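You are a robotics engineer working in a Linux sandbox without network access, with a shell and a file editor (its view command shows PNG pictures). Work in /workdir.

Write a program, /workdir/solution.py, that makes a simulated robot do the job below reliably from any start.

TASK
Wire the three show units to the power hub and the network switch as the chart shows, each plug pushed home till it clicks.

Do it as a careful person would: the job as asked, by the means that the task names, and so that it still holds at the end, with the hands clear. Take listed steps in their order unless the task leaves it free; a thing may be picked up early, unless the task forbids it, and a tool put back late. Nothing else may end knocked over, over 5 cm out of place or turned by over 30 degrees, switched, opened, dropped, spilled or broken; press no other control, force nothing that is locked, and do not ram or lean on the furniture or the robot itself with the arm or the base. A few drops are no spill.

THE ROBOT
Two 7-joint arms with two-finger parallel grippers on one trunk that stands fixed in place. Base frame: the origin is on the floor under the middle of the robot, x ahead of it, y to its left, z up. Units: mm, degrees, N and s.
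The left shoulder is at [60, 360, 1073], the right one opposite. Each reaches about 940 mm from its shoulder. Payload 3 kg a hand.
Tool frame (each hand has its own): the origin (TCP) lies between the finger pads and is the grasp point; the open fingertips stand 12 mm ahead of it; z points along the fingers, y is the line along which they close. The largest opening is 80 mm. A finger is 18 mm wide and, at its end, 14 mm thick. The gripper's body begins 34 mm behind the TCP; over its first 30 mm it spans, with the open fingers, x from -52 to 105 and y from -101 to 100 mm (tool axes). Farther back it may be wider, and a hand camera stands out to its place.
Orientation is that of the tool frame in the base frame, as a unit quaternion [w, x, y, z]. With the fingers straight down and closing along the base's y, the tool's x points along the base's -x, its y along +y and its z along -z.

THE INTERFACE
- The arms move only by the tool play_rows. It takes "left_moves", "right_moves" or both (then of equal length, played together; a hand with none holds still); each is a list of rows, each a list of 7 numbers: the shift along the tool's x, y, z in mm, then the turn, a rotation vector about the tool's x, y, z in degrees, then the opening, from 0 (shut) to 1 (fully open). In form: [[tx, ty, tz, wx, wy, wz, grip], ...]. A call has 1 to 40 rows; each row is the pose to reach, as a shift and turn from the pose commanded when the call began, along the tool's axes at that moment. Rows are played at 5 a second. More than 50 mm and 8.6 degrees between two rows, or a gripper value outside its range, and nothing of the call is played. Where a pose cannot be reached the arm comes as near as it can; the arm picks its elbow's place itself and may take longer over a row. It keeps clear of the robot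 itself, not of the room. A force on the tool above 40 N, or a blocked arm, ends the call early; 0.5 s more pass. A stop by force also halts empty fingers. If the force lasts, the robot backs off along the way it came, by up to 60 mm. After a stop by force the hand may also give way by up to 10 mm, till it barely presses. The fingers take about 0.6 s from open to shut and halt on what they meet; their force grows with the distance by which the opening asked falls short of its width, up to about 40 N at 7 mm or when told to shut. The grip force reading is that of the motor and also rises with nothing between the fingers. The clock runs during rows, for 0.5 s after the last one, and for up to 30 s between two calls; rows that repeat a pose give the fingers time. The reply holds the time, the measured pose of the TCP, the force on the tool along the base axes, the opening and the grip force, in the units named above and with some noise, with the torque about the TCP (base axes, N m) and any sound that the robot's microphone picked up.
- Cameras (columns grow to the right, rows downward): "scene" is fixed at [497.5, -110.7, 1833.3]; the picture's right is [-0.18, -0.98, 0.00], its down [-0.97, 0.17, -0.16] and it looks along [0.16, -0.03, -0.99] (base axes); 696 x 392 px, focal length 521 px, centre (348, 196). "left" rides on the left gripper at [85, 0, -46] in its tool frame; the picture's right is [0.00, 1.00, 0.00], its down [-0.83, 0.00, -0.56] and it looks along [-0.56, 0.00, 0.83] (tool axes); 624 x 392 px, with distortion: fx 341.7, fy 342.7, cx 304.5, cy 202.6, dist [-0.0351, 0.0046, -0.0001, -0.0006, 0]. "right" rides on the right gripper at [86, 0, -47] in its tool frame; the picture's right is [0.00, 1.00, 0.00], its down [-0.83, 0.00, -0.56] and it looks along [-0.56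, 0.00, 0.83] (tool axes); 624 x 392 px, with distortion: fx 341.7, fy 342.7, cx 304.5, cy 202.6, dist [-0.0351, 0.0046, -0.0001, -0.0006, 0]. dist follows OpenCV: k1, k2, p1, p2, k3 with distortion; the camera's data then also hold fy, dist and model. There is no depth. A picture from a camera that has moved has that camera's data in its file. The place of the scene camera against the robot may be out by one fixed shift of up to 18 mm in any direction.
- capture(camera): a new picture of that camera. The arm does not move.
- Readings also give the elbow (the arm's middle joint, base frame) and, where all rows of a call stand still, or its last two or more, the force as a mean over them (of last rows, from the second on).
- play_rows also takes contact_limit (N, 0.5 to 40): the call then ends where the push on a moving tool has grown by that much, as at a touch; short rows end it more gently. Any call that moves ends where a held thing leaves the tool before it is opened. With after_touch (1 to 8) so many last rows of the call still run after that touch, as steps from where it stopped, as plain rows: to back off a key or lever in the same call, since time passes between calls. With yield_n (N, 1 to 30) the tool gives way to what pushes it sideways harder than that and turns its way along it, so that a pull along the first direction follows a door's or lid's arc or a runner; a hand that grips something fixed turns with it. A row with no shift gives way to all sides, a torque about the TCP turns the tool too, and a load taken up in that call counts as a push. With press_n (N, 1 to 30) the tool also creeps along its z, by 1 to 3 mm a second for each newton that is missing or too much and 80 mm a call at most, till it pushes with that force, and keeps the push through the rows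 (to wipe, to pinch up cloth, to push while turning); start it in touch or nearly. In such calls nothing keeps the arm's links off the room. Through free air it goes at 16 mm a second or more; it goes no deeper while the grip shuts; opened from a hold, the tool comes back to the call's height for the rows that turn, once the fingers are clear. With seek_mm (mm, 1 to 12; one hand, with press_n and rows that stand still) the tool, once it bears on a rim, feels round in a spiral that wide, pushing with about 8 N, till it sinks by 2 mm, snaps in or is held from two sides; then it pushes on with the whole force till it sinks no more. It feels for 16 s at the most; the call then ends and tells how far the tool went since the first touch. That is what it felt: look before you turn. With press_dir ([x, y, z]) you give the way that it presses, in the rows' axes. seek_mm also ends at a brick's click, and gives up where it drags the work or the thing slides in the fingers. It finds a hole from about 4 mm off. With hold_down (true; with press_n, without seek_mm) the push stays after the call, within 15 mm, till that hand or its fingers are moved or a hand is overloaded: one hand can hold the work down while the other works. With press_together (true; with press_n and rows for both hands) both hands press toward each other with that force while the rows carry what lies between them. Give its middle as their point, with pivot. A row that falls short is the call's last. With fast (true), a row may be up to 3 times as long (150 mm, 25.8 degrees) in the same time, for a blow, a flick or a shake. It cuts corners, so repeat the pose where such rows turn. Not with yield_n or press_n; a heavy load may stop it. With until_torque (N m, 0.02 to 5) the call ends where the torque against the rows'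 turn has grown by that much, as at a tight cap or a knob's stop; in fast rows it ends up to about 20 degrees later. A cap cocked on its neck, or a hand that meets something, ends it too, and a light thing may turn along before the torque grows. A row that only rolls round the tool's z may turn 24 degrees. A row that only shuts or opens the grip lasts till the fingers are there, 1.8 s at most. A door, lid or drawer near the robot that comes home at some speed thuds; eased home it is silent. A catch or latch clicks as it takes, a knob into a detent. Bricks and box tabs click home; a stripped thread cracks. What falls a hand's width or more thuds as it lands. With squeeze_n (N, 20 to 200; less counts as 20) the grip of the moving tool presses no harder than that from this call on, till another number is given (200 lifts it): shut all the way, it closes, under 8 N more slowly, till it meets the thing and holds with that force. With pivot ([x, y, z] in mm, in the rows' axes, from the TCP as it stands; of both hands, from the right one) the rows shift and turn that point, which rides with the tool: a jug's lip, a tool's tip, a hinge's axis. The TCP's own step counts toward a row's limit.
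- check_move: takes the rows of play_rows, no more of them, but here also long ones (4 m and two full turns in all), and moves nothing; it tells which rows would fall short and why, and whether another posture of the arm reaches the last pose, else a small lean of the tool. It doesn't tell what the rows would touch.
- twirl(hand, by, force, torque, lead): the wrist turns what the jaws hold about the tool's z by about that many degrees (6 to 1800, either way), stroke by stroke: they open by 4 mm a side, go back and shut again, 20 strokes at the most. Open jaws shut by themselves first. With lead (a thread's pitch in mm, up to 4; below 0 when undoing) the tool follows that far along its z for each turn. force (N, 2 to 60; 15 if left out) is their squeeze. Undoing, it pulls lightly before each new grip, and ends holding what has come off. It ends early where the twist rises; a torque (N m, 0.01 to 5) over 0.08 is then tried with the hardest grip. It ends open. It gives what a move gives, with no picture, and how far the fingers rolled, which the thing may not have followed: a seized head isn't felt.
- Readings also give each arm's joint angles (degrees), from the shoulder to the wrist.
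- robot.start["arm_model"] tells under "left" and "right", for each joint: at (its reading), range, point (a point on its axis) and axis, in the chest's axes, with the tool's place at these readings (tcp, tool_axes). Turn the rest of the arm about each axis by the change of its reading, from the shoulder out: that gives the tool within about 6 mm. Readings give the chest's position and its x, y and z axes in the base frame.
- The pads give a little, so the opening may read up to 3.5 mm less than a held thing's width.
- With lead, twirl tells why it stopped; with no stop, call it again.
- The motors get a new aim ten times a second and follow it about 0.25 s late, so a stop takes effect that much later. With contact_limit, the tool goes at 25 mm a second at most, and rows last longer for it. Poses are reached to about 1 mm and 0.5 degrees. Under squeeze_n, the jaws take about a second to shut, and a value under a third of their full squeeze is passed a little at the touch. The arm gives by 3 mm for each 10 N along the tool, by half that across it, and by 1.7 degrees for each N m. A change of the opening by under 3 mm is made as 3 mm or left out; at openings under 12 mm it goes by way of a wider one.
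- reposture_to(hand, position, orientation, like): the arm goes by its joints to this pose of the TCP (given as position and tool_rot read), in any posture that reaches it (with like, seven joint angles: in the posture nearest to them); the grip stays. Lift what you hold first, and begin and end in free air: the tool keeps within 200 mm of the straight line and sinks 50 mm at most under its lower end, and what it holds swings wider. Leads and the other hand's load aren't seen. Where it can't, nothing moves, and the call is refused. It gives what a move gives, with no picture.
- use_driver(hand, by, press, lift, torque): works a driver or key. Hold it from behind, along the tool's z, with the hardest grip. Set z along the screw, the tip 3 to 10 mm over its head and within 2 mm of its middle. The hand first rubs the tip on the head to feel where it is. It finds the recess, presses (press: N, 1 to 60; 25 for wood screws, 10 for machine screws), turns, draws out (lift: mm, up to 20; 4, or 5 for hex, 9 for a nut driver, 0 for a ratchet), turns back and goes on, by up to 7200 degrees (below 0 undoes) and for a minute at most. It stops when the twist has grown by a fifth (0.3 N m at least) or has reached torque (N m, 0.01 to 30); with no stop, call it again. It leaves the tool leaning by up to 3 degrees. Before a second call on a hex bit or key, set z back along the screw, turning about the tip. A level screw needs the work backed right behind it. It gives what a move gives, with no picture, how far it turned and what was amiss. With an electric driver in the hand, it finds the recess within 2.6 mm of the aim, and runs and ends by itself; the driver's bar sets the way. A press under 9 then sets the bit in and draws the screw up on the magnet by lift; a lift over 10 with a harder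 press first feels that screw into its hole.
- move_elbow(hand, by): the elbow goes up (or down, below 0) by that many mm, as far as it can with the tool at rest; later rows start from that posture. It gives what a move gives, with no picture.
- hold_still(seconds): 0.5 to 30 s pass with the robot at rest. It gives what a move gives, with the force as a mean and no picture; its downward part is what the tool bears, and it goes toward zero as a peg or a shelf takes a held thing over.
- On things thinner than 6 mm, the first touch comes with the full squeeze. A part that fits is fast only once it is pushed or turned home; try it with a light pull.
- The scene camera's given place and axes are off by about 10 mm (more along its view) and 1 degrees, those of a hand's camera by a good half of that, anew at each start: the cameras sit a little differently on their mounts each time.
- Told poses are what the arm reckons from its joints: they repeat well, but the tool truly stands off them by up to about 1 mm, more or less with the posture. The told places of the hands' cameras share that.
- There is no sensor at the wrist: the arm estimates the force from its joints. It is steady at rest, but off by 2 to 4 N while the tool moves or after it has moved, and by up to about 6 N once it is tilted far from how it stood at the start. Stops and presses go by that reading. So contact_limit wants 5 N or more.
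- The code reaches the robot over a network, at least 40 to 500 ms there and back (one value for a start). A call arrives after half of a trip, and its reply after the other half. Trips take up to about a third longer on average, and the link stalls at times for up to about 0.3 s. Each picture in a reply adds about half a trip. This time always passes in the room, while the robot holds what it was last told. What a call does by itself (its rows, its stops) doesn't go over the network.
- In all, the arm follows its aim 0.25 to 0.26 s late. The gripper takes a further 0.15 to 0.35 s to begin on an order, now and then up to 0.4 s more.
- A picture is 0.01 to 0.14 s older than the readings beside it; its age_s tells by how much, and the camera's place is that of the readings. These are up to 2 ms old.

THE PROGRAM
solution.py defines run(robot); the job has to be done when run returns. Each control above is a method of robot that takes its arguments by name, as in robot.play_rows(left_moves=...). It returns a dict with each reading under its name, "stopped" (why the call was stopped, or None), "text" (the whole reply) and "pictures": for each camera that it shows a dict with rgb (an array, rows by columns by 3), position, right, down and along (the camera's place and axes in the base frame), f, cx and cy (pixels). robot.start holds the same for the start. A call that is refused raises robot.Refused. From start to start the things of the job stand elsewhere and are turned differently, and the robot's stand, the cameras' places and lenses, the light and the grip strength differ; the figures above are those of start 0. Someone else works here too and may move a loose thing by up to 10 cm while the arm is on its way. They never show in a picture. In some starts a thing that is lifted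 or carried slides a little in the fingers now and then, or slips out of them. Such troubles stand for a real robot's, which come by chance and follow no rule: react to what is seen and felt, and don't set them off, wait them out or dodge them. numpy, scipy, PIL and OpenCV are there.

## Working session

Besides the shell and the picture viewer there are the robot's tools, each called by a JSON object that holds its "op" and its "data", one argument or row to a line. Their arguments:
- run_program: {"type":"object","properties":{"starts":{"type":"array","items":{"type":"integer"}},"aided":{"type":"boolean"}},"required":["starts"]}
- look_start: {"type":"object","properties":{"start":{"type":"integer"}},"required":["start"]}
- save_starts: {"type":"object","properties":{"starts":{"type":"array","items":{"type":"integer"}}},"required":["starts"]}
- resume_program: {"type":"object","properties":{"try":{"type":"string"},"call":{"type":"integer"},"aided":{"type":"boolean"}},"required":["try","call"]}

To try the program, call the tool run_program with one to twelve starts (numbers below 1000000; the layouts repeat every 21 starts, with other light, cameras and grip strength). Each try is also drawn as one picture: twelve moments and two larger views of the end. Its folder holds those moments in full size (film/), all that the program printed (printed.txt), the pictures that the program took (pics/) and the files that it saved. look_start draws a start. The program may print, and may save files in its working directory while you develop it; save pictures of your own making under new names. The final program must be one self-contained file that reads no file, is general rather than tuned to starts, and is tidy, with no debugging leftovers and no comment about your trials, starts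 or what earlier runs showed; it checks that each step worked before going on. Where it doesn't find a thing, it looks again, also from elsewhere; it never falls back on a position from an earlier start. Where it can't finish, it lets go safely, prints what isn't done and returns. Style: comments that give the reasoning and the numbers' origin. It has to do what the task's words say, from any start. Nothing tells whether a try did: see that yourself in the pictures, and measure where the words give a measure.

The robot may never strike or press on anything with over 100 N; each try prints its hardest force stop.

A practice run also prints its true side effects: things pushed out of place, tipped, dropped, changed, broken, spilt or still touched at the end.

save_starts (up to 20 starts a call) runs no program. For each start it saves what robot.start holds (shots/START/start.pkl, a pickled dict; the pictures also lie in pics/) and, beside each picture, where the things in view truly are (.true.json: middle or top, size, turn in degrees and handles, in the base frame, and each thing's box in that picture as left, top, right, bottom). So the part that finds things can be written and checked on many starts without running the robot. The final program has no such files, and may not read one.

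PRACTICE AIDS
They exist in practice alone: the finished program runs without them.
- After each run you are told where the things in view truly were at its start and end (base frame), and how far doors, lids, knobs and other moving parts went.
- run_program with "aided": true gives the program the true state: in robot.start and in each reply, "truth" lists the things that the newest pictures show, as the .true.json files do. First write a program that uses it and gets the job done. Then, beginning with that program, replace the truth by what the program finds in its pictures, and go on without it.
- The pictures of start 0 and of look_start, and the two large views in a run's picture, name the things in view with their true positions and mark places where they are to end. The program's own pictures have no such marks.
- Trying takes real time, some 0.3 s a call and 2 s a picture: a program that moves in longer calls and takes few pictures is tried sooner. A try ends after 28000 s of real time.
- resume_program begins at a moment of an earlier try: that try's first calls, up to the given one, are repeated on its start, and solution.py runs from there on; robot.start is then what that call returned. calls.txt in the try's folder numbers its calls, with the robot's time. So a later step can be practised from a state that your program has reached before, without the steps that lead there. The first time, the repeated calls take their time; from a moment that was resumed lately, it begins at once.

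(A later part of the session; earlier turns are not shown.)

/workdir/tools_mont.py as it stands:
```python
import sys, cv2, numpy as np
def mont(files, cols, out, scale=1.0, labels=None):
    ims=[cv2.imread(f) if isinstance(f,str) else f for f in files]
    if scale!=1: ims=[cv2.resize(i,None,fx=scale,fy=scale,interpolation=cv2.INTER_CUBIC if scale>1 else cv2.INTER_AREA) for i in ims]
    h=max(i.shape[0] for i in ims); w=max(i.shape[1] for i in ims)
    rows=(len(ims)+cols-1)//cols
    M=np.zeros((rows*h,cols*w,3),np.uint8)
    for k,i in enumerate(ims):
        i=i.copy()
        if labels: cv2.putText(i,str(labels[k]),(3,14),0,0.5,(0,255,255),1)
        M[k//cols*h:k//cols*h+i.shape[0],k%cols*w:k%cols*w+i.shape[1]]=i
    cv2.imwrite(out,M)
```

{"op": "run_program", "data": {
  "starts": [240,233,251,235,238,249,241,237,231,232,234,236]
}}

```text
start 240: the program ran to its end; ended at 1071 s after 580 calls; force stops 1, the hardest at 40 N; side effects: none; picture: runs/043_start240/film.png
truly, at the start (base frame, mm): red power lead middle [763.0, 249.0, 743.0]; red power plug middle [767.0, 427.0, 745.0], turned -1.0 degrees; red power plug middle [758.0, 71.0, 745.0], turned 179.0 degrees; blue network lead middle [739.0, -229.0, 770.0]; blue network plug middle [661.0, -385.0, 747.0], turned 159.0 degrees; blue network plug middle [837.0, -88.0, 810.0], turned -39.0 degrees; white power lead middle [642.0, 177.0, 743.0]; white power plug middle [648.0, -7.0, 745.0], turned -167.0 degrees; white power plug middle [667.0, 361.0, 745.0], turned -11.0 degrees; yellow network lead middle [704.0, 43.0, 743.0]; yellow network plug middle [746.0, 297.0, 746.0], turned -9.0 degrees; yellow network plug middle [662.0, -211.0, 746.0], turned 170.0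 degrees; black power lead middle [634.0, -107.0, 743.0]; black power plug middle [607.0, 184.0, 745.0], turned 23.0 degrees; black power plug middle [631.0, -402.0, 745.0], turned -177.0 degrees; green network lead middle [620.0, -125.0, 745.0]
truly, at the end (base frame, mm): red power lead middle [697.0, 232.0, 756.0]; red power plug middle [788.0, 290.0, 774.0], turned -90.0 degrees; red power plug middle [788.0, 164.0, 774.0], turned -90.0 degrees; blue network lead middle [702.0, -243.0, 757.0]; blue network plug middle [790.0, -330.0, 775.0], turned -90.0 degrees; blue network plug middle [790.0, -164.0, 775.0], turned -90.0 degrees; white power lead middle [707.0, 139.0, 759.0]; white power plug middle [788.0, 24.0, 774.0], turned -90.0 degrees; white power plug middle [788.0, 250.0, 774.0], turned -90.0 degrees; yellow network lead middle [696.0, -67.0, 757.0]; yellow network plug middle [790.0, 116.0, 775.0], turned -90.0 degrees; yellow network plug middle [789.0, -250.0, 775.0], turned -90.0 degrees; black power lead middle [695.0, 107.0, 755.0]; black power plug middle [788.0, 330.0, 774.0], turned -90.0 degrees; black power plug middle [788.0, -116.0, 774.0], turned -91.0 degrees; green network lead middle [703.0, -155.0, 761.0]

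start 233: the program ran to its end; ended at 974 s after 479 calls; force stops 0; side effects: none; picture: runs/043_start233/film.png
truly, at the start (base frame, mm): red power lead middle [745.0, 241.0, 743.0]; red power plug middle [731.0, 418.0, 745.0], turned 5.0 degrees; red power plug middle [759.0, 64.0, 745.0], turned -175.0 degrees; blue network lead middle [719.0, -237.0, 745.0]; blue network plug middle [694.0, -414.0, 746.0], turned -180.0 degrees; blue network plug middle [784.0, -72.0, 747.0], turned -28.0 degrees; white power lead middle [683.0, 218.0, 743.0]; white power plug middle [672.0, 33.0, 745.0], turned 178.0 degrees; white power plug middle [687.0, 404.0, 745.0], turned 0.0 degrees; yellow network lead middle [630.0, -37.0, 744.0]; yellow network plug middle [665.0, 218.0, 746.0], turned -6.0 degrees; yellow network plug middle [587.0, -291.0, 747.0], turned 172.0 degrees; black power lead middle [594.0, -64.0, 742.0]; black power plug middle [553.0, 229.0, 745.0], turned 8.0 degrees; black power plug middle [638.0, -355.0, 745.0], turned -177.0 degrees; green network lead middle [743.0, -172.0, 743.0]
truly, at the end (base frame, mm): red power lead middle [703.0, 202.0, 760.0]; red power plug middle [788.0, 164.0, 774.0], turned -89.0 degrees; blue network lead middle [702.0, -242.0, 758.0]; blue network plug middle [789.0, -330.0, 775.0], turned -92.0 degrees; blue network plug middle [790.0, -164.0, 775.0], turned -90.0 degrees; white power lead middle [710.0, 145.0, 757.0]; white power plug middle [788.0, 24.0, 773.0], turned -90.0 degrees; white power plug middle [788.0, 250.0, 774.0], turned -90.0 degrees; yellow network lead middle [694.0, -68.0, 757.0]; yellow network plug middle [790.0, 116.0, 775.0], turned -90.0 degrees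; yellow network plug middle [790.0, -250.0, 775.0], turned -90.0 degrees; black power lead middle [689.0, 107.0, 754.0]; black power plug middle [788.0, -116.0, 774.0], turned -90.0 degrees; green network lead middle [704.0, -155.0, 759.0]; green network plug middle [790.0, -290.0, 775.0], turned -90.0 degrees

start 251: the program ran to its end; ended at 860 s after 471 calls; force stops 0; side effects: none; picture: runs/043_start251/film.png
truly, at the start (base frame, mm): red power lead middle [753.0, 133.0, 743.0]; red power plug middle [765.0, 310.0, 745.0], turned -1.0 degrees; red power plug middle [735.0, -44.0, 745.0], turned 175.0 degrees; blue network lead middle [602.0, -211.0, 743.0]; blue network plug middle [623.0, -389.0, 746.0], turned -173.0 degrees; blue network plug middle [581.0, -32.0, 746.0], turned 7.0 degrees; white power lead middle [724.0, 186.0, 743.0]; white power plug middle [690.0, 3.0, 745.0], turned 168.0 degrees; white power plug middle [748.0, 370.0, 745.0], turned -6.0 degrees; yellow network lead middle [662.0, -198.0, 743.0]; yellow network plug middle [664.0, 59.0, 746.0], turned -1.0 degrees; yellow network plug middle [660.0, -456.0, 746.0], turned 179.0 degrees; black power lead middle [706.0, -17.0, 742.0]; black power plug middle [656.0, 274.0, 745.0], turned 10.0 degrees; black power plug middle [756.0, -309.0, 745.0], turned -170.0 degrees; green network lead middle [728.0, -336.0, 743.0]
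truly, at the end (base frame, mm): red power lead middle [704.0, 101.0, 760.0]; red power plug middle [788.0, 190.0, 774.0], turned -90.0 degrees; red power plug middle [788.0, 64.0, 774.0], turned -89.0 degrees; blue network lead middle [701.0, -344.0, 762.0]; blue network plug middle [790.0, -430.0, 775.0], turned -90.0 degrees; blue network plug middle [790.0, -264.0, 775.0], turned -90.0 degrees; white power lead middle [711.0, 45.0, 756.0]; white power plug middle [788.0, -76.0, 774.0], turned -91.0 degrees; white power plug middle [788.0, 150.0, 774.0], turned -90.0 degrees; yellow network lead middle [694.0, -167.0, 756.0]; yellow network plug middle [790.0, 16.0, 775.0], turned -90.0 degrees; yellow network plug middle [790.0, -350.0, 775.0], turned -90.0 degrees; black power lead middle [699.0, 5.0, 751.0]; black power plug middle [788.0, 230.0, 774.0], turned -90.0 degrees; black power plug middle [788.0, -216.0, 774.0], turned -90.0 degrees; green network lead middle [704.0, -255.0, 757.0]

start 235: the program ran to its end; ended at 1127 s after 558 calls; force stops 1, the hardest at 40 N; side effects: none; picture: runs/043_start235/film.png
truly, at the start (base frame, mm): red power lead middle [693.0, 144.0, 744.0]; red power plug middle [627.0, 310.0, 746.0], turned 22.0 degrees; red power plug middle [753.0, -23.0, 745.0], turned -159.0 degrees; blue network lead middle [682.0, -369.0, 743.0]; blue network plug middle [666.0, -548.0, 746.0], turned 176.0 degrees; blue network plug middle [697.0, -191.0, 746.0], turned -5.0 degrees; white power lead middle [624.0, 142.0, 744.0]; white power plug middle [576.0, -37.0, 746.0], turned 166.0 degrees; white power plug middle [668.0, 323.0, 745.0], turned -10.0 degrees; yellow network lead middle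 [616.0, -75.0, 743.0]; yellow network plug middle [576.0, 180.0, 746.0], turned 8.0 degrees; yellow network plug middle [654.0, -329.0, 746.0], turned -171.0 degrees; black power lead middle [654.0, -149.0, 744.0]; black power plug middle [593.0, 140.0, 745.0], turned 22.0 degrees; black power plug middle [686.0, -443.0, 746.0], turned -176.0 degrees; green network lead middle [758.0, -332.0, 743.0]
truly, at the end (base frame, mm): red power lead middle [698.0, 140.0, 757.0]; red power plug middle [788.0, 190.0, 774.0], turned -90.0 degrees; red power plug middle [788.0, 64.0, 774.0], turned -85.0 degrees; blue network lead middle [715.0, -325.0, 755.0]; blue network plug middle [789.0, -430.0, 775.0], turned -90.0 degrees; blue network plug middle [790.0, -264.0, 775.0], turned -90.0 degrees; white power lead middle [708.0, 38.0, 758.0]; white power plug middle [788.0, -76.0, 774.0], turned -91.0 degrees; white power plug middle [788.0, 150.0, 774.0], turned -89.0 degrees; yellow network lead middle [695.0, -166.0, 755.0]; yellow network plug middle [790.0, 16.0, 775.0], turned -90.0 degrees; yellow network plug middle [790.0, -350.0, 775.0], turned -90.0 degrees; black power lead middle [734.0, -30.0, 763.0]; black power plug middle [788.0, 229.0, 774.0], turned -87.0 degrees; black power plug middle [788.0, -216.0, 774.0], turned -90.0 degrees; green network lead middle [731.0, -266.0, 759.0]

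start 238: the program ran to its end; ended at 1725 s after 1025 calls; force stops 0; side effects: none; picture: runs/043_start238/film.png
truly, at the start (base frame, mm): red power lead middle [758.0, 311.0, 743.0]; red power plug middle [760.0, 489.0, 745.0], turned 0.0 degrees; red power plug middle [757.0, 133.0, 745.0], turned 180.0 degrees; blue network lead middle [681.0, -180.0, 743.0]; blue network plug middle [682.0, -359.0, 746.0], turned -180.0 degrees; blue network plug middle [681.0, 0.0, 746.0], turned 0.0 degrees; white power lead middle [676.0, 281.0, 743.0]; white power plug middle [690.0, 96.0, 745.0], turned -176.0 degrees; white power plug middle [662.0, 466.0, 745.0], turned 4.0 degrees; yellow network lead middle [658.0, -3.0, 743.0]; yellow network plug middle [653.0, 254.0, 746.0], turned 5.0 degrees; yellow network plug middle [647.0, -260.0, 746.0], turned 177.0 degrees; black power lead middle [625.0, 153.0, 742.0]; black power plug middle [623.0, 449.0, 745.0], turned 1.0 degrees; black power plug middle [628.0, -143.0, 745.0], turned -179.0 degrees; green network lead middle [790.0, -253.0, 745.0]
truly, at the end (base frame, mm): red power lead middle [697.0, 283.0, 757.0]; red power plug middle [788.0, 340.0, 774.0], turned -90.0 degrees; red power plug middle [788.0, 214.0, 774.0], turned -90.0 degrees; blue network lead middle [702.0, -193.0, 757.0]; blue network plug middle [789.0, -280.0, 775.0], turned -90.0 degrees; blue network plug middle [789.0, -114.0, 775.0], turned -90.0 degrees; white power lead middle [707.0, 190.0, 759.0]; white power plug middle [788.0, 74.0, 774.0], turned -90.0 degrees; white power plug middle [788.0, 300.0, 774.0], turned -90.0 degrees; yellow network lead middle [697.0, -21.0, 756.0]; yellow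 network plug middle [789.0, 166.0, 775.0], turned -90.0 degrees; yellow network plug middle [790.0, -200.0, 775.0], turned -90.0 degrees; black power lead middle [688.0, 155.0, 755.0]; black power plug middle [788.0, 380.0, 774.0], turned -90.0 degrees; black power plug middle [787.0, -66.0, 774.0], turned -91.0 degrees; green network lead middle [653.0, -140.0, 757.0]

start 249: the program ran to its end; ended at 979 s after 475 calls; force stops 1, the hardest at 40 N; side effects: none; picture: runs/043_start249/film.png
truly, at the start (base frame, mm): red power lead middle [758.0, 185.0, 743.0]; red power plug middle [758.0, 363.0, 745.0], turned 0.0 degrees; red power plug middle [758.0, 8.0, 745.0], turned -180.0 degrees; blue network lead middle [617.0, -268.0, 746.0]; blue network plug middle [579.0, -439.0, 747.0], turned 111.0 degrees; blue network plug middle [712.0, -120.0, 747.0], turned 46.0 degrees; white power lead middle [693.0, 144.0, 743.0]; white power plug middle [707.0, -41.0, 745.0], turned -176.0 degrees; white power plug middle [679.0, 330.0, 745.0], turned 4.0 degrees; yellow network lead middle [641.0, -159.0, 743.0]; yellow network plug middle [667.0, 96.0, 746.0], turned -5.0 degrees; yellow network plug middle [637.0, -416.0, 746.0], turned -176.0 degrees; black power lead middle [610.0, -15.0, 742.0]; black power plug middle [638.0, 279.0, 745.0], turned -6.0 degrees; black power plug middle [581.0, -309.0, 745.0], turned 173.0 degrees; green network lead middle [742.0, -338.0, 743.0]
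truly, at the end (base frame, mm): red power lead middle [704.0, 101.0, 764.0]; red power plug middle [788.0, 190.0, 774.0], turned -90.0 degrees; red power plug middle [788.0, 64.0, 774.0], turned 86.0 degrees; blue network lead middle [702.0, -345.0, 758.0]; blue network plug middle [790.0, -430.0, 775.0], turned -90.0 degrees; blue network plug middle [789.0, -264.0, 775.0], turned -90.0 degrees; white power lead middle [709.0, 44.0, 759.0]; white power plug middle [788.0, -76.0, 773.0], turned -91.0 degrees; white power plug middle [788.0, 150.0, 774.0], turned -90.0 degrees; yellow network lead middle [694.0, -168.0, 757.0]; yellow network plug middle [789.0, 16.0, 775.0], turned -90.0 degrees; yellow network plug middle [790.0, -350.0, 775.0], turned -90.0 degrees; black power lead middle [689.0, 6.0, 753.0]; black power plug middle [788.0, 230.0, 774.0], turned -90.0 degrees; black power plug middle [788.0, -216.0, 774.0], turned -90.0 degrees; green network lead middle [704.0, -256.0, 760.0]

start 241: the program ran to its end; ended at 897 s after 491 calls; force stops 0; side effects: none; picture: runs/043_start241/film.png
truly, at the start (base frame, mm): red power lead middle [748.0, 203.0, 743.0]; red power plug middle [740.0, 380.0, 745.0], turned 2.0 degrees; red power plug middle [755.0, 25.0, 745.0], turned -178.0 degrees; blue network lead middle [600.0, -157.0, 743.0]; blue network plug middle [621.0, -335.0, 746.0], turned -173.0 degrees; blue network plug middle [580.0, 21.0, 750.0], turned 7.0 degrees; white power lead middle [706.0, 198.0, 743.0]; white power plug middle [712.0, 12.0, 745.0], turned -178.0 degrees; white power plug middle [700.0, 384.0, 745.0], turned 2.0 degrees; yellow network lead middle [661.0, -9.0, 743.0]; yellow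 network plug middle [664.0, 249.0, 746.0], turned -1.0 degrees; yellow network plug middle [658.0, -266.0, 746.0], turned 179.0 degrees; black power lead middle [568.0, -47.0, 742.0]; black power plug middle [616.0, 245.0, 745.0], turned -6.0 degrees; black power plug middle [553.0, -339.0, 745.0], turned -172.0 degrees; green network lead middle [725.0, -265.0, 743.0]
truly, at the end (base frame, mm): red power lead middle [745.0, 131.0, 782.0]; red power plug middle [788.0, 240.0, 774.0], turned -89.0 degrees; red power plug middle [788.0, 114.0, 774.0], turned -89.0 degrees; blue network lead middle [701.0, -290.0, 764.0]; blue network plug middle [789.0, -380.0, 775.0], turned -90.0 degrees; blue network plug middle [789.0, -212.0, 775.0], turned -95.0 degrees; white power lead middle [708.0, 90.0, 757.0]; white power plug middle [788.0, -26.0, 774.0], turned -90.0 degrees; white power plug middle [788.0, 200.0, 774.0], turned -90.0 degrees; yellow network lead middle [695.0, -117.0, 756.0]; yellow network plug middle [790.0, 66.0, 775.0], turned -90.0 degrees; yellow network plug middle [789.0, -300.0, 775.0], turned -90.0 degrees; black power lead middle [755.0, 6.0, 777.0]; black power plug middle [786.0, 276.0, 775.0], turned -76.0 degrees; black power plug middle [788.0, -166.0, 774.0], turned -89.0 degrees; green network lead middle [704.0, -206.0, 757.0]

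start 237: the program ran to its end; ended at 943 s after 467 calls; force stops 0; side effects: none; picture: runs/043_start237/film.png
truly, at the start (base frame, mm): red power lead middle [741.0, 295.0, 743.0]; red power plug middle [726.0, 472.0, 745.0], turned 5.0 degrees; red power plug middle [756.0, 118.0, 745.0], turned -175.0 degrees; blue network lead middle [616.0, -182.0, 744.0]; blue network plug middle [663.0, -355.0, 746.0], turned -166.0 degrees; blue network plug middle [579.0, -7.0, 747.0], turned 7.0 degrees; white power lead middle [662.0, 252.0, 743.0]; white power plug middle [655.0, 67.0, 745.0], turned 173.0 degrees; white power plug middle [646.0, 437.0, 745.0], turned 8.0 degrees; yellow network lead middle [734.0, -4.0, 745.0]; yellow network plug middle [696.0, 251.0, 747.0], turned 98.0 degrees; yellow network plug middle [775.0, -259.0, 747.0], turned 118.0 degrees; black power lead middle [599.0, 51.0, 742.0]; black power plug middle [591.0, 346.0, 745.0], turned 4.0 degrees; black power plug middle [571.0, -240.0, 745.0], turned 171.0 degrees; green network lead middle [760.0, -203.0, 744.0]
truly, at the end (base frame, mm): red power lead middle [697.0, 282.0, 757.0]; red power plug middle [788.0, 340.0, 774.0], turned -90.0 degrees; red power plug middle [788.0, 214.0, 774.0], turned -89.0 degrees; blue network lead middle [701.0, -206.0, 766.0]; blue network plug middle [789.0, -115.0, 775.0], turned -87.0 degrees; white power lead middle [707.0, 189.0, 762.0]; yellow network lead middle [695.0, -16.0, 754.0]; yellow network plug middle [789.0, 166.0, 775.0], turned -90.0 degrees; yellow network plug middle [789.0, -200.0, 775.0], turned -90.0 degrees; black power lead middle [687.0, 157.0, 755.0]; black power plug middle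 [788.0, 380.0, 774.0], turned -90.0 degrees; black power plug middle [788.0, -66.0, 774.0], turned -90.0 degrees; green network lead middle [705.0, -106.0, 757.0]; green network plug middle [790.0, 26.0, 775.0], turned -90.0 degrees

start 231: the program ran to its end; ended at 1052 s after 551 calls; force stops 1, the hardest at 40 N; side effects: none; picture: runs/043_start231/film.png
truly, at the start (base frame, mm): red power lead middle [715.0, 140.0, 744.0]; red power plug middle [664.0, 310.0, 745.0], turned 12.0 degrees; red power plug middle [756.0, -32.0, 745.0], turned -173.0 degrees; blue network lead middle [642.0, -355.0, 744.0]; blue network plug middle [688.0, -528.0, 746.0], turned -168.0 degrees; blue network plug middle [582.0, -186.0, 747.0], turned 23.0 degrees; white power lead middle [713.0, 102.0, 744.0]; white power plug middle [652.0, -73.0, 746.0], turned 162.0 degrees; white power plug middle [764.0, 281.0, 745.0], turned -10.0 degrees; yellow network lead middle [731.0, -223.0, 744.0]; yellow network plug middle [662.0, 24.0, 746.0], turned 17.0 degrees; yellow network plug middle [767.0, -475.0, 746.0], turned -178.0 degrees; black power lead middle [626.0, -93.0, 742.0]; black power plug middle [634.0, 201.0, 745.0], turned -2.0 degrees; black power plug middle [609.0, -386.0, 745.0], turned 179.0 degrees; green network lead middle [736.0, -307.0, 743.0]
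truly, at the end (base frame, mm): red power lead middle [705.0, 100.0, 763.0]; red power plug middle [788.0, 190.0, 774.0], turned -90.0 degrees; red power plug middle [788.0, 64.0, 774.0], turned -89.0 degrees; blue network lead middle [701.0, -344.0, 762.0]; blue network plug middle [790.0, -430.0, 775.0], turned -90.0 degrees; blue network plug middle [790.0, -264.0, 775.0], turned -90.0 degrees; white power lead middle [709.0, 43.0, 757.0]; white power plug middle [788.0, -76.0, 774.0], turned 91.0 degrees; white power plug middle [788.0, 150.0, 774.0], turned 86.0 degrees; yellow network lead middle [695.0, -166.0, 756.0]; yellow network plug middle [790.0, 16.0, 775.0], turned -90.0 degrees; yellow network plug middle [790.0, -350.0, 775.0], turned -90.0 degrees; black power lead middle [688.0, 7.0, 753.0]; black power plug middle [788.0, 230.0, 774.0], turned -90.0 degrees; black power plug middle [788.0, -216.0, 773.0], turned -90.0 degrees; green network lead middle [704.0, -256.0, 757.0]

start 232: the program ran to its end; ended at 935 s after 517 calls; force stops 2, the hardest at 40 N; side effects: none; picture: runs/043_start232/film.png
truly, at the start (base frame, mm): red power lead middle [716.0, 273.0, 744.0]; red power plug middle [639.0, 432.0, 745.0], turned 29.0 degrees; red power plug middle [750.0, 103.0, 745.0], turned 178.0 degrees; blue network lead middle [616.0, -217.0, 744.0]; blue network plug middle [714.0, -365.0, 746.0], turned -137.0 degrees; blue network plug middle [562.0, -48.0, 747.0], turned 9.0 degrees; white power lead middle [698.0, 242.0, 743.0]; white power plug middle [697.0, 57.0, 745.0], turned -171.0 degrees; white power plug middle [703.0, 427.0, 745.0], turned 6.0 degrees; yellow network lead middle [626.0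, 41.0, 745.0]; yellow network plug middle [569.0, 290.0, 746.0], turned 11.0 degrees; yellow network plug middle [735.0, -189.0, 747.0], turned -139.0 degrees; black power lead middle [593.0, 14.0, 742.0]; black power plug middle [629.0, 307.0, 745.0], turned -7.0 degrees; black power plug middle [556.0, -279.0, 745.0], turned 173.0 degrees; green network lead middle [657.0, -213.0, 744.0]
truly, at the end (base frame, mm): red power lead middle [704.0, 201.0, 760.0]; red power plug middle [788.0, 290.0, 774.0], turned -90.0 degrees; red power plug middle [788.0, 164.0, 774.0], turned -90.0 degrees; blue network lead middle [701.0, -244.0, 763.0]; blue network plug middle [790.0, -330.0, 775.0], turned -90.0 degrees; blue network plug middle [790.0, -164.0, 775.0], turned -90.0 degrees; white power lead middle [710.0, 145.0, 756.0]; white power plug middle [788.0, 24.0, 774.0], turned -90.0 degrees; white power plug middle [788.0, 250.0, 774.0], turned -90.0 degrees; yellow network lead middle [696.0, -66.0, 755.0]; yellow network plug middle [789.0, 116.0, 775.0], turned -90.0 degrees; yellow network plug middle [790.0, -250.0, 775.0], turned -90.0 degrees; black power lead middle [689.0, 107.0, 754.0]; black power plug middle [788.0, 330.0, 774.0], turned -90.0 degrees; black power plug middle [788.0, -116.0, 774.0], turned -91.0 degrees; green network lead middle [703.0, -156.0, 759.0]

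start 234: the program ran to its end; ended at 1733 s after 997 calls; force stops 0; side effects: none; picture: runs/043_start234/film.png
truly, at the start (base frame, mm): red power lead middle [755.0, 310.0, 743.0]; red power plug middle [751.0, 488.0, 745.0], turned 1.0 degrees; red power plug middle [759.0, 133.0, 745.0], turned -179.0 degrees; blue network lead middle [625.0, -146.0, 744.0]; blue network plug middle [655.0, -323.0, 746.0], turned -174.0 degrees; blue network plug middle [588.0, 29.0, 746.0], turned 11.0 degrees; white power lead middle [689.0, 274.0, 743.0]; white power plug middle [673.0, 89.0, 745.0], turned 175.0 degrees; white power plug middle [705.0, 459.0, 745.0], turned -5.0 degrees; yellow network lead middle [659.0, 57.0, 743.0]; yellow network plug middle [648.0, 314.0, 746.0], turned 3.0 degrees; yellow network plug middle [671.0, -200.0, 746.0], turned -177.0 degrees; black power lead middle [616.0, 87.0, 742.0]; black power plug middle [617.0, 382.0, 745.0], turned -1.0 degrees; black power plug middle [608.0, -208.0, 745.0], turned 178.0 degrees; green network lead middle [732.0, -141.0, 743.0]
truly, at the end (base frame, mm): red power lead middle [697.0, 281.0, 757.0]; red power plug middle [788.0, 340.0, 774.0], turned -90.0 degrees; red power plug middle [788.0, 214.0, 774.0], turned -89.0 degrees; blue network lead middle [667.0, -164.0, 753.0]; blue network plug middle [602.0, -316.0, 748.0], turned 172.0 degrees; blue network plug middle [789.0, -114.0, 775.0], turned -92.0 degrees; white power lead middle [707.0, 185.0, 759.0]; white power plug middle [788.0, 74.0, 773.0], turned -89.0 degrees; white power plug middle [788.0, 300.0, 774.0], turned -90.0 degrees; yellow network lead middle [695.0, -16.0, 756.0]; yellow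 network plug middle [789.0, 166.0, 775.0], turned -90.0 degrees; yellow network plug middle [789.0, -200.0, 775.0], turned -90.0 degrees; black power lead middle [723.0, 124.0, 767.0]; black power plug middle [787.0, 379.0, 774.0], turned -86.0 degrees; black power plug middle [787.0, -67.0, 774.0], turned -88.0 degrees; green network lead middle [704.0, -105.0, 757.0]

start 236: the program ran to its end; ended at 1131 s after 515 calls; force stops 0; side effects: none; picture: runs/043_start236/film.png
truly, at the start (base frame, mm): red power lead middle [706.0, 279.0, 743.0]; red power plug middle [730.0, 456.0, 745.0], turned -8.0 degrees; red power plug middle [682.0, 103.0, 745.0], turned 172.0 degrees; blue network lead middle [678.0, -263.0, 743.0]; blue network plug middle [635.0, -436.0, 746.0], turned 161.0 degrees; blue network plug middle [700.0, -85.0, 746.0], turned -3.0 degrees; white power lead middle [589.0, 156.0, 744.0]; white power plug middle [607.0, -28.0, 746.0], turned -173.0 degrees; white power plug middle [573.0, 341.0, 745.0], turned 4.0 degrees; yellow network lead middle [658.0, 31.0, 743.0]; yellow network plug middle [671.0, 288.0, 746.0], turned -3.0 degrees; yellow network plug middle [645.0, -227.0, 746.0], turned 177.0 degrees; black power lead middle [593.0, -21.0, 742.0]; black power plug middle [628.0, 273.0, 745.0], turned -5.0 degrees; black power plug middle [560.0, -315.0, 745.0], turned 174.0 degrees; green network lead middle [760.0, -163.0, 743.0]
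truly, at the end (base frame, mm): red power lead middle [697.0, 231.0, 757.0]; red power plug middle [788.0, 290.0, 774.0], turned -90.0 degrees; red power plug middle [788.0, 164.0, 774.0], turned -90.0 degrees; blue network lead middle [701.0, -244.0, 763.0]; blue network plug middle [790.0, -330.0, 775.0], turned -90.0 degrees; blue network plug middle [790.0, -164.0, 775.0], turned -90.0 degrees; white power lead middle [707.0, 139.0, 762.0]; white power plug middle [788.0, 24.0, 774.0], turned -89.0 degrees; white power plug middle [788.0, 250.0, 774.0], turned -90.0 degrees; yellow network lead middle [696.0, -67.0, 755.0]; yellow network plug middle [789.0, 116.0, 775.0], turned -90.0 degrees; yellow network plug middle [790.0, -250.0, 775.0], turned -90.0 degrees; black power lead middle [695.0, 96.0, 757.0]; black power plug middle [788.0, 330.0, 774.0], turned -90.0 degrees; black power plug middle [788.0, -116.0, 774.0], turned -90.0 degrees; green network lead middle [704.0, -156.0, 757.0]
```

```bash
cd /workdir; cat dev/sum.sh; dev/sum.sh 043; python3 dev/steps.py 043_start238 043_start234 | cut -c1-165
```

```text
#!/bin/sh
cd /workdir; for r in runs/$1_*; do echo ${r#runs/} $(grep -E "Stopped|All twelve" $r/log.txt | cut -c4-150) steps $(grep -c "] step" $r/log.txt) pop $(grep -c "heard:.*pop" $r/log.txt) unseated $(grep -c unseated $r/log.txt) thud $(grep -c thud $r/log.txt) lost $(grep -c "left the tool" $r/log.txt); done
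043_start231 [544 t=1042] All twelve plugs clicked and were seen home. steps 18 pop 0 unseated 0 thud 0 lost 0
043_start232 [510 t=925] All twelve plugs clicked and were seen home. steps 17 pop 0 unseated 0 thud 0 lost 0
043_start233 [472 t=964] All twelve plugs clicked and were seen home. steps 15 pop 0 unseated 0 thud 0 lost 0
043_start234 [996 t=1729] Stopped: too many steps failed. Not plugged in: switch 3 steps 40 pop 0 unseated 0 thud 3 lost 0
043_start235 [551 t=1116] All twelve plugs clicked and were seen home. steps 18 pop 0 unseated 0 thud 0 lost 0
043_start236 [508 t=1118] All twelve plugs clicked and were seen home. steps 17 pop 0 unseated 0 thud 0 lost 0
043_start237 [460 t=932] All twelve plugs clicked and were seen home. steps 15 pop 0 unseated 0 thud 0 lost 0
043_start238 [1024 t=1722] Stopped: too many steps failed. Not plugged in: node network steps 39 pop 0 unseated 0 thud 3 lost 0
043_start240 [573 t=1061] All twelve plugs clicked and were seen home. steps 17 pop 0 unseated 0 thud 0 lost 0
043_start241 [484 t=887] All twelve plugs clicked and were seen home. steps 16 pop 0 unseated 0 thud 0 lost 0
043_start249 [468 t=968] All twelve plugs clicked and were seen home. steps 15 pop 0 unseated 0 thud 0 lost 0
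043_start251 [464 t=852] All twelve plugs clicked and were seen home. steps 15 pop 0 unseated 0 thud 0 lost 0
== 043_start238
  43 R blue[681 -0 745] h87 m0.69 -> miner network | z746.8 t-0.3 r-1 m0.81 | p4 r4 w14.0 q2.5 D c0.9 gap13.3 SNAP
  67 R blue[682 -386 745] h-74 m0.76 -> switch 3 | z746.1 t-0.5 r0 m0.85 | p10 r0 w14.0 q4.2 D c0.0 gap13.3 SNAP
  91 R green[814 -459 745] h-78 m0.53 -> switch 2 DRAG | z746.1 t-2.1 r0 m0.78 | p8 r0 w14.0 q4.5 D c0.0 gap13.3 draw_out SNAP
 116 R green[713 -263 745] h-23 m0.45 -> node network | z748.3 t1.1 r168 m0.56 | p10 r0 w4.4 q5.0 move c13.8 gap3.5 lay_down
 144 R green[595 -427 745] h-77 m0.33 -> node network | z747.7 t2.4 r90 m0.79 | p12 r0 w11.5 q5.0 move c10.0 gap12.1 turn_over thud
 167 R green[566 -438 745] h-91 m0.32 -> node network | z748.1 t4.8 r89 m0.80 | p15 r-0 w11.5 q5.0 move c10.0 gap12.1 lay_down
 190 R green[599 -431 745] h-82 m0.33 -> node network | z748.1 t4.0 r88 m0.78 | p14 r-0 w11.5 q5.0 move c10.0 gap12.1 turn_over
 212 R green[566 -439 745] h-89 m0.33 -> node network | z748.1 t4.8 r88 m0.79 | p15 r-0 w11.5 q5.0 move c10.0 gap12.1 lay_down
 235 R green[599 -430 745] h-81 m0.33 -> node network | z748.0 t4.4 r90 m0.79 | p14 r-0 w11.5 q5.0 move c10.0 gap12.1 turn_over thud
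 257 R green[575 -434 745] h-85 m0.34 -> node network | z747.9 t5.0 r88 m0.80 | p15 r0 w11.5 q5.0 move c10.0 gap12.1 lay_down
 280 R green[599 -419 745] h-80 m0.33 -> node network | z748.3 t3.9 r90 m0.79 | p14 r0 w11.5 q5.0 move c10.0 gap12.1 turn_over
 302 R green[569 -428 745] h-87 m0.34 -> node network | z747.9 t4.2 r88 m0.78 | p14 r0 w11.5 q5.0 move c10.0 gap12.1 lay_down
 325 L yellow[652 254 745] h94 m0.46 -> server network ASIDE | z744.3 t-0.3 r2 m0.66 | p10 r0 w14.0 q3.8 D c0.0 gap13.3 lay_down
 349 L red[758 487 745] h89 m0.77 -> hub 12 V DRAG | z746.1 t0.2 r0 m0.85 | p10 r0 w10.2 q5.0 D c0.0 gap9.0 draw_out SNAP
 374 L red[699 181 745] h-25 m0.69 -> server power | z745.3 t-2.2 r0 m0.84 | p2 r-8 w10.2 q3.4 D c0.6 gap9.0 SNAP
 398 L white[661 465 745] h94 m0.91 -> hub 19 V | z745.2 t0.5 r0 m0.67 | p10 r-0 w10.2 q4.6 D c0.0 gap9.0 SNAP
 422 L white[697 48 745] h-61 m0.88 -> node power | z745.7 t0.1 r0 m0.69 | p10 r0 w10.2 q5.0 D c0.0 gap9.0 SNAP
 446 R green[599 -420 745] h-80 m0.33 -> node network | z748.5 t3.6 r90 m0.78 | p14 r-0 w11.5 q5.0 move c10.0 gap12.1 turn_over
 468 R black[626 -141 745] h-88 m0.48 -> miner power | z746.2 t1.0 r0 m0.66 | p5 r8 w10.2 q2.2 D c1.3 gap8.6 SNAP
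 492 L black[622 447 745] h90 m0.67 -> hub 5 V | z744.5 t1.6 r0 m0.80 | p12 r-0 w10.2 q3.6 D c0.0 gap9.0 SNAP
 515 L yellow[590 241 745] h122 m0.60 -> server network | z744.1 t-1.4 r1 m0.61 | p9 r-0 w14.0 q3.8 D c2.7 gap13.3 SNAP
 539 R yellow[644 -272 745] h-91 m0.39 -> switch 1 | z746.4 t-0.4 r-2 m0.71 | p10 r0 w14.0 q4.4 D c0.0 gap13.3 SNAP
 568 R green[558 -298 745] h-110 m0.22 -> node network | z748.7 t4.3 r91 m0.78 | p14 r-0 w11.5 q3.7 move c10.2 gap12.1 lay_down
 592 R green[598 -367 745] h-90 m0.31 -> node network | z748.3 t5.8 r90 m0.79 | p16 r0 w11.5 q5.0 move c10.0 gap12.1 turn_over
 614 R green[561 -392 745] h-99 m0.39 -> node network | z749.5 t5.4 r86 m0.77 | p15 r-0 w11.5 q5.0 move c10.0 gap12.1 lay_down
 637 R green[597 -396 745] h-88 m0.33 -> node network | z748.2 t5.5 r90 m0.79 | p15 r0 w11.5 q5.0 move c10.0 gap12.1 turn_over
 659 R green[567 -371 745] h-99 m0.30 -> node network | z748.3 t4.1 r90 m0.78 | p14 r-0 w11.5 q5.0 move c10.0 gap12.1 lay_down
 682 R green[596 -380 745] h-86 m0.32 -> node network | z748.5 t5.0 r89 m0.79 | p15 r-0 w11.5 q5.0 move c10.0 gap12.1 turn_over
 704 R green[573 -413 745] h-96 m0.50 -> node network | z749.7 t5.2 r72 m0.83 | p15 r-4 w11.5 q5.0 move c10.2 gap12.1 lay_down
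 727 R green[617 -423 745] h-84 m0.43 -> node network | z749.6 t6.0 r82 m0.78 | p16 r-0 w11.5 q5.0 move c10.0 gap12.1 turn_over
 749 R green[531 -387 745] h-106 m0.41 -> node network | z750.3 t3.6 r60 m0.67 | p8 r-16 w11.5 q3.2 move c11.0 gap12.1 lay_down
 772 R green[599 -402 745] h-86 m0.34 -> node network | z748.7 t5.8 r90 m0.78 | p16 r0 w11.5 q5.0 move c10.0 gap12.1 turn_over thud lay_down
 822 L green[626 21 745] h64 m0.26 -> node network | z746.4 t0.8 r-88 m0.75 | p11 r0 w11.5 q5.0 move c10.0 gap12.1 lay_down
 845 L green[597 1 745] h78 m0.28 -> node network | z746.8 t2.3 r-86 m0.75 | p12 r-0 w11.5 q5.0 move c10.1 gap12.1 lay_down
 880 L green[629 55 745] h78 m0.40 -> node network | z748.0 t1.6 r-73 m0.81 | p12 r4 w11.5 q5.0 move c10.2 gap12.1 lay_down
 904 L green[600 26 745] h83 m0.38 -> node network | z747.8 t2.3 r-79 m0.76 | p12 r-0 w11.5 q5.0 move c10.3 gap12.1 lay_down
 945 L green[598 4 745] h79 m0.30 -> node network | z746.6 t2.9 r-85 m0.74 | p13 r0 w11.5 q5.0 move c10.0 gap12.1 lay_down
 969 L green[631 62 745] h79 m0.41 -> node network | z747.7 t1.6 r-68 m0.79 | p12 r8 w11.5 q4.2 move c10.4 gap12.1 lay_down
1006 L green[612 43 745] h82 m0.41 -> node network | z747.7 t1.7 r-74 m0.79 | p12 r4 w11.5 q5.0 move c10.2 gap12.1 lay_down
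[1024 t=1722] Stopped: too many steps failed. Not plugged in: node network
[1025 t=1726] END real 2557 cpu 128
== 043_start234
  43 R yellow[670 -198 745] h-86 m0.56 -> switch 1 ASIDE | z746.4 t-0.8 r-1 m0.71 | p9 r0 w14.0 q4.4 D c0.0 gap13.3 lay_down
  67 L green[735 68 745] h87 m0.59 -> node network | z745.5 t0.0 r3 m0.79 | p4 r-16 w14.0 q-0.1 D c4.9 gap12.9 SNAP
  90 R green[712 -297 745] h-66 m0.61 -> switch 2 | z746.4 t-0.5 r1 m0.79 | p4 r11 w14.0 q1.2 D c1.8 gap12.9 SNAP
 113 L yellow[648 247 745] h84 m0.50 -> server network ASIDE | z745.5 t-1.0 r2 m0.70 | p9 r0 w14.0 q5.0 D c0.0 gap12.9 lay_down
 136 L red[749 487 745] h90 m0.75 -> hub 12 V DRAG | z744.3 t0.4 r0 m0.86 | p10 r-0 w10.2 q3.5 D c0.0 gap9.1 draw_out SNAP
 161 L red[684 182 745] h-27 m0.72 -> server power | z747.9 t-2.7 r0 m0.82 | p7 r-0 w10.2 q3.7 D c0.0 gap9.1 SNAP
 185 L white[703 458 745] h85 m0.93 -> hub 19 V | z745.0 t-0.9 r0 m0.78 | p3 r0 w10.2 q5.0 D c0.2 gap9.1 SNAP
 209 L white[672 54 745] h-65 m0.92 -> node power | z745.6 t0.1 r0 m0.80 | p10 r-0 w10.2 q4.9 D c0.0 gap8.8 SNAP
 233 R black[607 -204 745] h-92 m0.75 -> miner power | z746.6 t2.3 r0 m0.49 | p6 r8 w10.2 q1.7 D c1.7 gap8.8 SNAP
 256 L black[616 389 745] h87 m0.73 -> hub 5 V | z744.9 t1.7 r0 m0.81 | p12 r-0 w10.2 q3.9 D c0.0 gap8.8 SNAP
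 279 L yellow[560 265 745] h123 m0.67 -> server network | z745.6 t-1.5 r1 m0.67 | p9 r-0 w14.0 q5.0 D c2.5 gap12.9 SNAP
 303 R yellow[623 -271 745] h-105 m0.61 -> switch 1 | z746.3 t-1.1 r1 m0.71 | p3 r14 w14.0 q0.2 D c3.2 gap13.3 nosnap SNAP
 327 R blue[647 79 745] h107 m0.82 -> miner network | z746.7 t-2.9 r0 m0.84 | p1 r-8 w14.0 q2.9 D c1.0 gap12.9 SNAP
 351 R blue[647 -297 745] h-79 m0.43 -> switch 3 | z749.4 t-1.6 r-57 m0.84 | p2 r16 w11.5 q3.2 move c11.6 gap13.6
 371 R blue[646 -297 745] h-79 m0.39 -> switch 3 | z749.3 t-1.2 r-61 m0.82 | p10 r0 w4.4 q5.0 move c11.2 gap3.5 lay_down
 399 R blue[606 -310 745] h-97 m0.34 -> switch 3 | z748.7 t0.1 r-79 m0.78 | p10 r0 w11.5 q5.0 move c10.0 gap11.9 turn_over
 424 R blue[693 -337 745] h-76 m0.47 -> switch 3 | z748.1 t0.6 r-84 m0.81 | p11 r0 w11.5 q5.0 move c10.0 gap12.2 lay_down
 448 R blue[656 -340 745] h-88 m0.49 -> switch 3 | z747.8 t0.4 r-86 m0.82 | p10 r-0 w11.5 q5.0 move c10.0 gap11.9 turn_over
 473 R blue[676 -336 745] h-80 m0.44 -> switch 3 | z747.9 t-0.3 r-82 m0.80 | p10 r-0 w11.5 q5.0 move c10.0 gap11.9 lay_down
 497 R blue[636 -335 745] h-95 m0.42 -> switch 3 | z747.8 t0.3 r-88 m0.82 | p10 r0 w11.5 q5.0 move c10.0 gap12.2 turn_over
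 520 R blue[615 -326 745] h-99 m0.34 -> switch 3 | z747.9 t0.4 r-86 m0.80 | p10 r-0 w11.5 q5.0 move c10.0 gap12.2 lay_down
 544 R blue[598 -310 745] h-95 m0.33 -> switch 3 | z747.9 t0.5 r-80 m0.79 | p10 r0 w11.5 q5.0 move c10.0 gap11.9 turn_over thud
 570 R blue[690 -336 745] h-77 m0.46 -> switch 3 | z748.0 t0.6 r-83 m0.81 | p11 r-0 w11.5 q5.0 move c10.0 gap11.9 lay_down
 594 R blue[656 -340 745] h-88 m0.44 -> switch 3 | z747.7 t0.7 r-86 m0.81 | p11 r0 w11.5 q5.0 move c10.0 gap11.9 turn_over
 619 R blue[636 -334 745] h-96 m0.37 -> switch 3 | z748.2 t0.1 r-83 m0.80 | p10 r-0 w11.5 q5.0 move c10.0 gap11.9 lay_down
 643 R blue[604 -318 745] h-100 m0.34 -> switch 3 | z748.1 t-0.1 r-88 m0.81 | p10 r0 w11.5 q5.0 move c10.0 gap11.9 turn_over thud
 668 R blue[716 -338 745] h-69 m0.48 -> switch 3 | z748.0 t0.3 r-83 m0.80 | p10 r0 w11.5 q5.0 move c10.0
 687 R blue[716 -338 745] h-69 m0.48 -> switch 3 | z748.2 t-0.5 r-84 m0.81 | p10 r8 w4.4 q4.2 move c11.6 gap3.5 lay_down
 715 R blue[668 -348 745] h-87 m0.45 -> switch 3 | z748.1 t0.4 r-84 m0.81 | p10 r-0 w11.5 q5.0 move c10.0 gap12.2 turn_over
 740 R blue[646 -343 745] h-95 m0.43 -> switch 3 | z748.2 t0.2 r-85 m0.81 | p10 r0 w11.5 q5.0 move c10.0 gap12.2 lay_down
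 764 R blue[617 -331 745] h-99 m0.37 -> switch 3 | z747.4 t0.2 r-88 m0.82 | p10 r-0 w11.5 q5.0 move c10.0 gap12.2 turn_over
 787 R blue[624 -331 745] h-100 m0.35 -> switch 3 | z748.2 t0.4 r-84 m0.80 | p10 r-0 w11.5 q5.0 move c10.0 gap11.9 lay_down
 811 R blue[603 -314 745] h-94 m0.30 -> switch 3 | z748.7 t0.1 r-79 m0.79 | p10 r0 w11.5 q5.0 move c10.0 gap11.9 turn_over
 835 R blue[649 -329 745] h-80 m0.36 -> switch 3 | z748.6 t0.4 r-79 m0.79 | p10 r-0 w11.5 q5.0 move c10.0 gap12.2 lay_down
 859 R blue[615 -325 745] h-95 m0.36 -> switch 3 | z747.7 t0.1 r-86 m0.81 | p10 r-0 w11.5 q5.0 move c10.0 gap12.2 turn_over thud
 882 R blue[608 -325 745] h-102 m0.33 -> switch 3 | z748.0 t0.5 r-84 m0.79 | p10 r-0 w11.5 q5.0 move c10.0 gap11.9 lay_down
 906 R blue[592 -307 745] h-97 m0.29 -> switch 3 | z748.5 t0.4 r-75 m0.78 | p10 r-0 w11.5 q5.0 move c10.1 gap11.9 turn_over
 930 R blue[616 -320 745] h-91 m0.32 -> switch 3 | z748.4 t0.3 r-78 m0.80 | p10 r0 w11.5 q5.0 move c10.0 gap12.2 lay_down
 954 R blue[595 -306 745] h-96 m0.28 -> switch 3 | z748.6 t0.4 r-76 m0.79 | p10 r-0 w11.5 q5.0 move c10.0 gap11.9 turn_over
 978 R blue[631 -324 745] h-86 m0.33 -> switch 3 | z748.4 t0.3 r-77 m0.80 | p10 r0 w11.5 q5.0 move c10.0 gap11.9 lay_down
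[996 t=1729] Stopped: too many steps failed. Not plugged in: switch 3
[997 t=1732] END real 2520 cpu 113
```

```bash
cd /workdir/dev && cat plans.py | head -30; python3 plans.py 043_start234:270-400 043_start238:85-170
```

```text
"""plans.py RUN : the plan view of each survey of a run (first four sights of each)."""
from replay import *
from tools_mont import mont
ims=[];lab=[]
for a in sys.argv[1:]:
    run,*rng=a.split(':'); lo,hi=map(int,rng[0].split('-')) if rng else (0,1e9)
    views,rows,_=load(P,run); row=rows['left']; G=[]; prev=None
    for v in views:
        if v.who in('<listcomp>','picture_table'):
            if prev is None or v.n-prev>2: G.append([])
            G[-1].append(v); prev=v.n
    for O in G:
        if not lo<=O[0].n<=hi: continue
        O=O[:4]; k=1.5
        xs=np.arange(30,-310,-k); ys=np.arange(550,-550,-k); cells=P.grid(xs,ys,[3]).reshape(len(xs),len(ys),3); pts=row.world(cells)
        best=np.argmin([np.where(v.shows(pts),np.linalg.norm(pts-v.origin,axis=-1),1e5) for v in O],axis=0)
        ims.append(np.choose(best[...,None],[v.sample(v.rgb,pts) for v in O])[...,::-1].copy()); lab.append(f'{run[4:]} {O[0].n}')
mont(ims,2,'/workdir/v/a.png',1,lab)
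```

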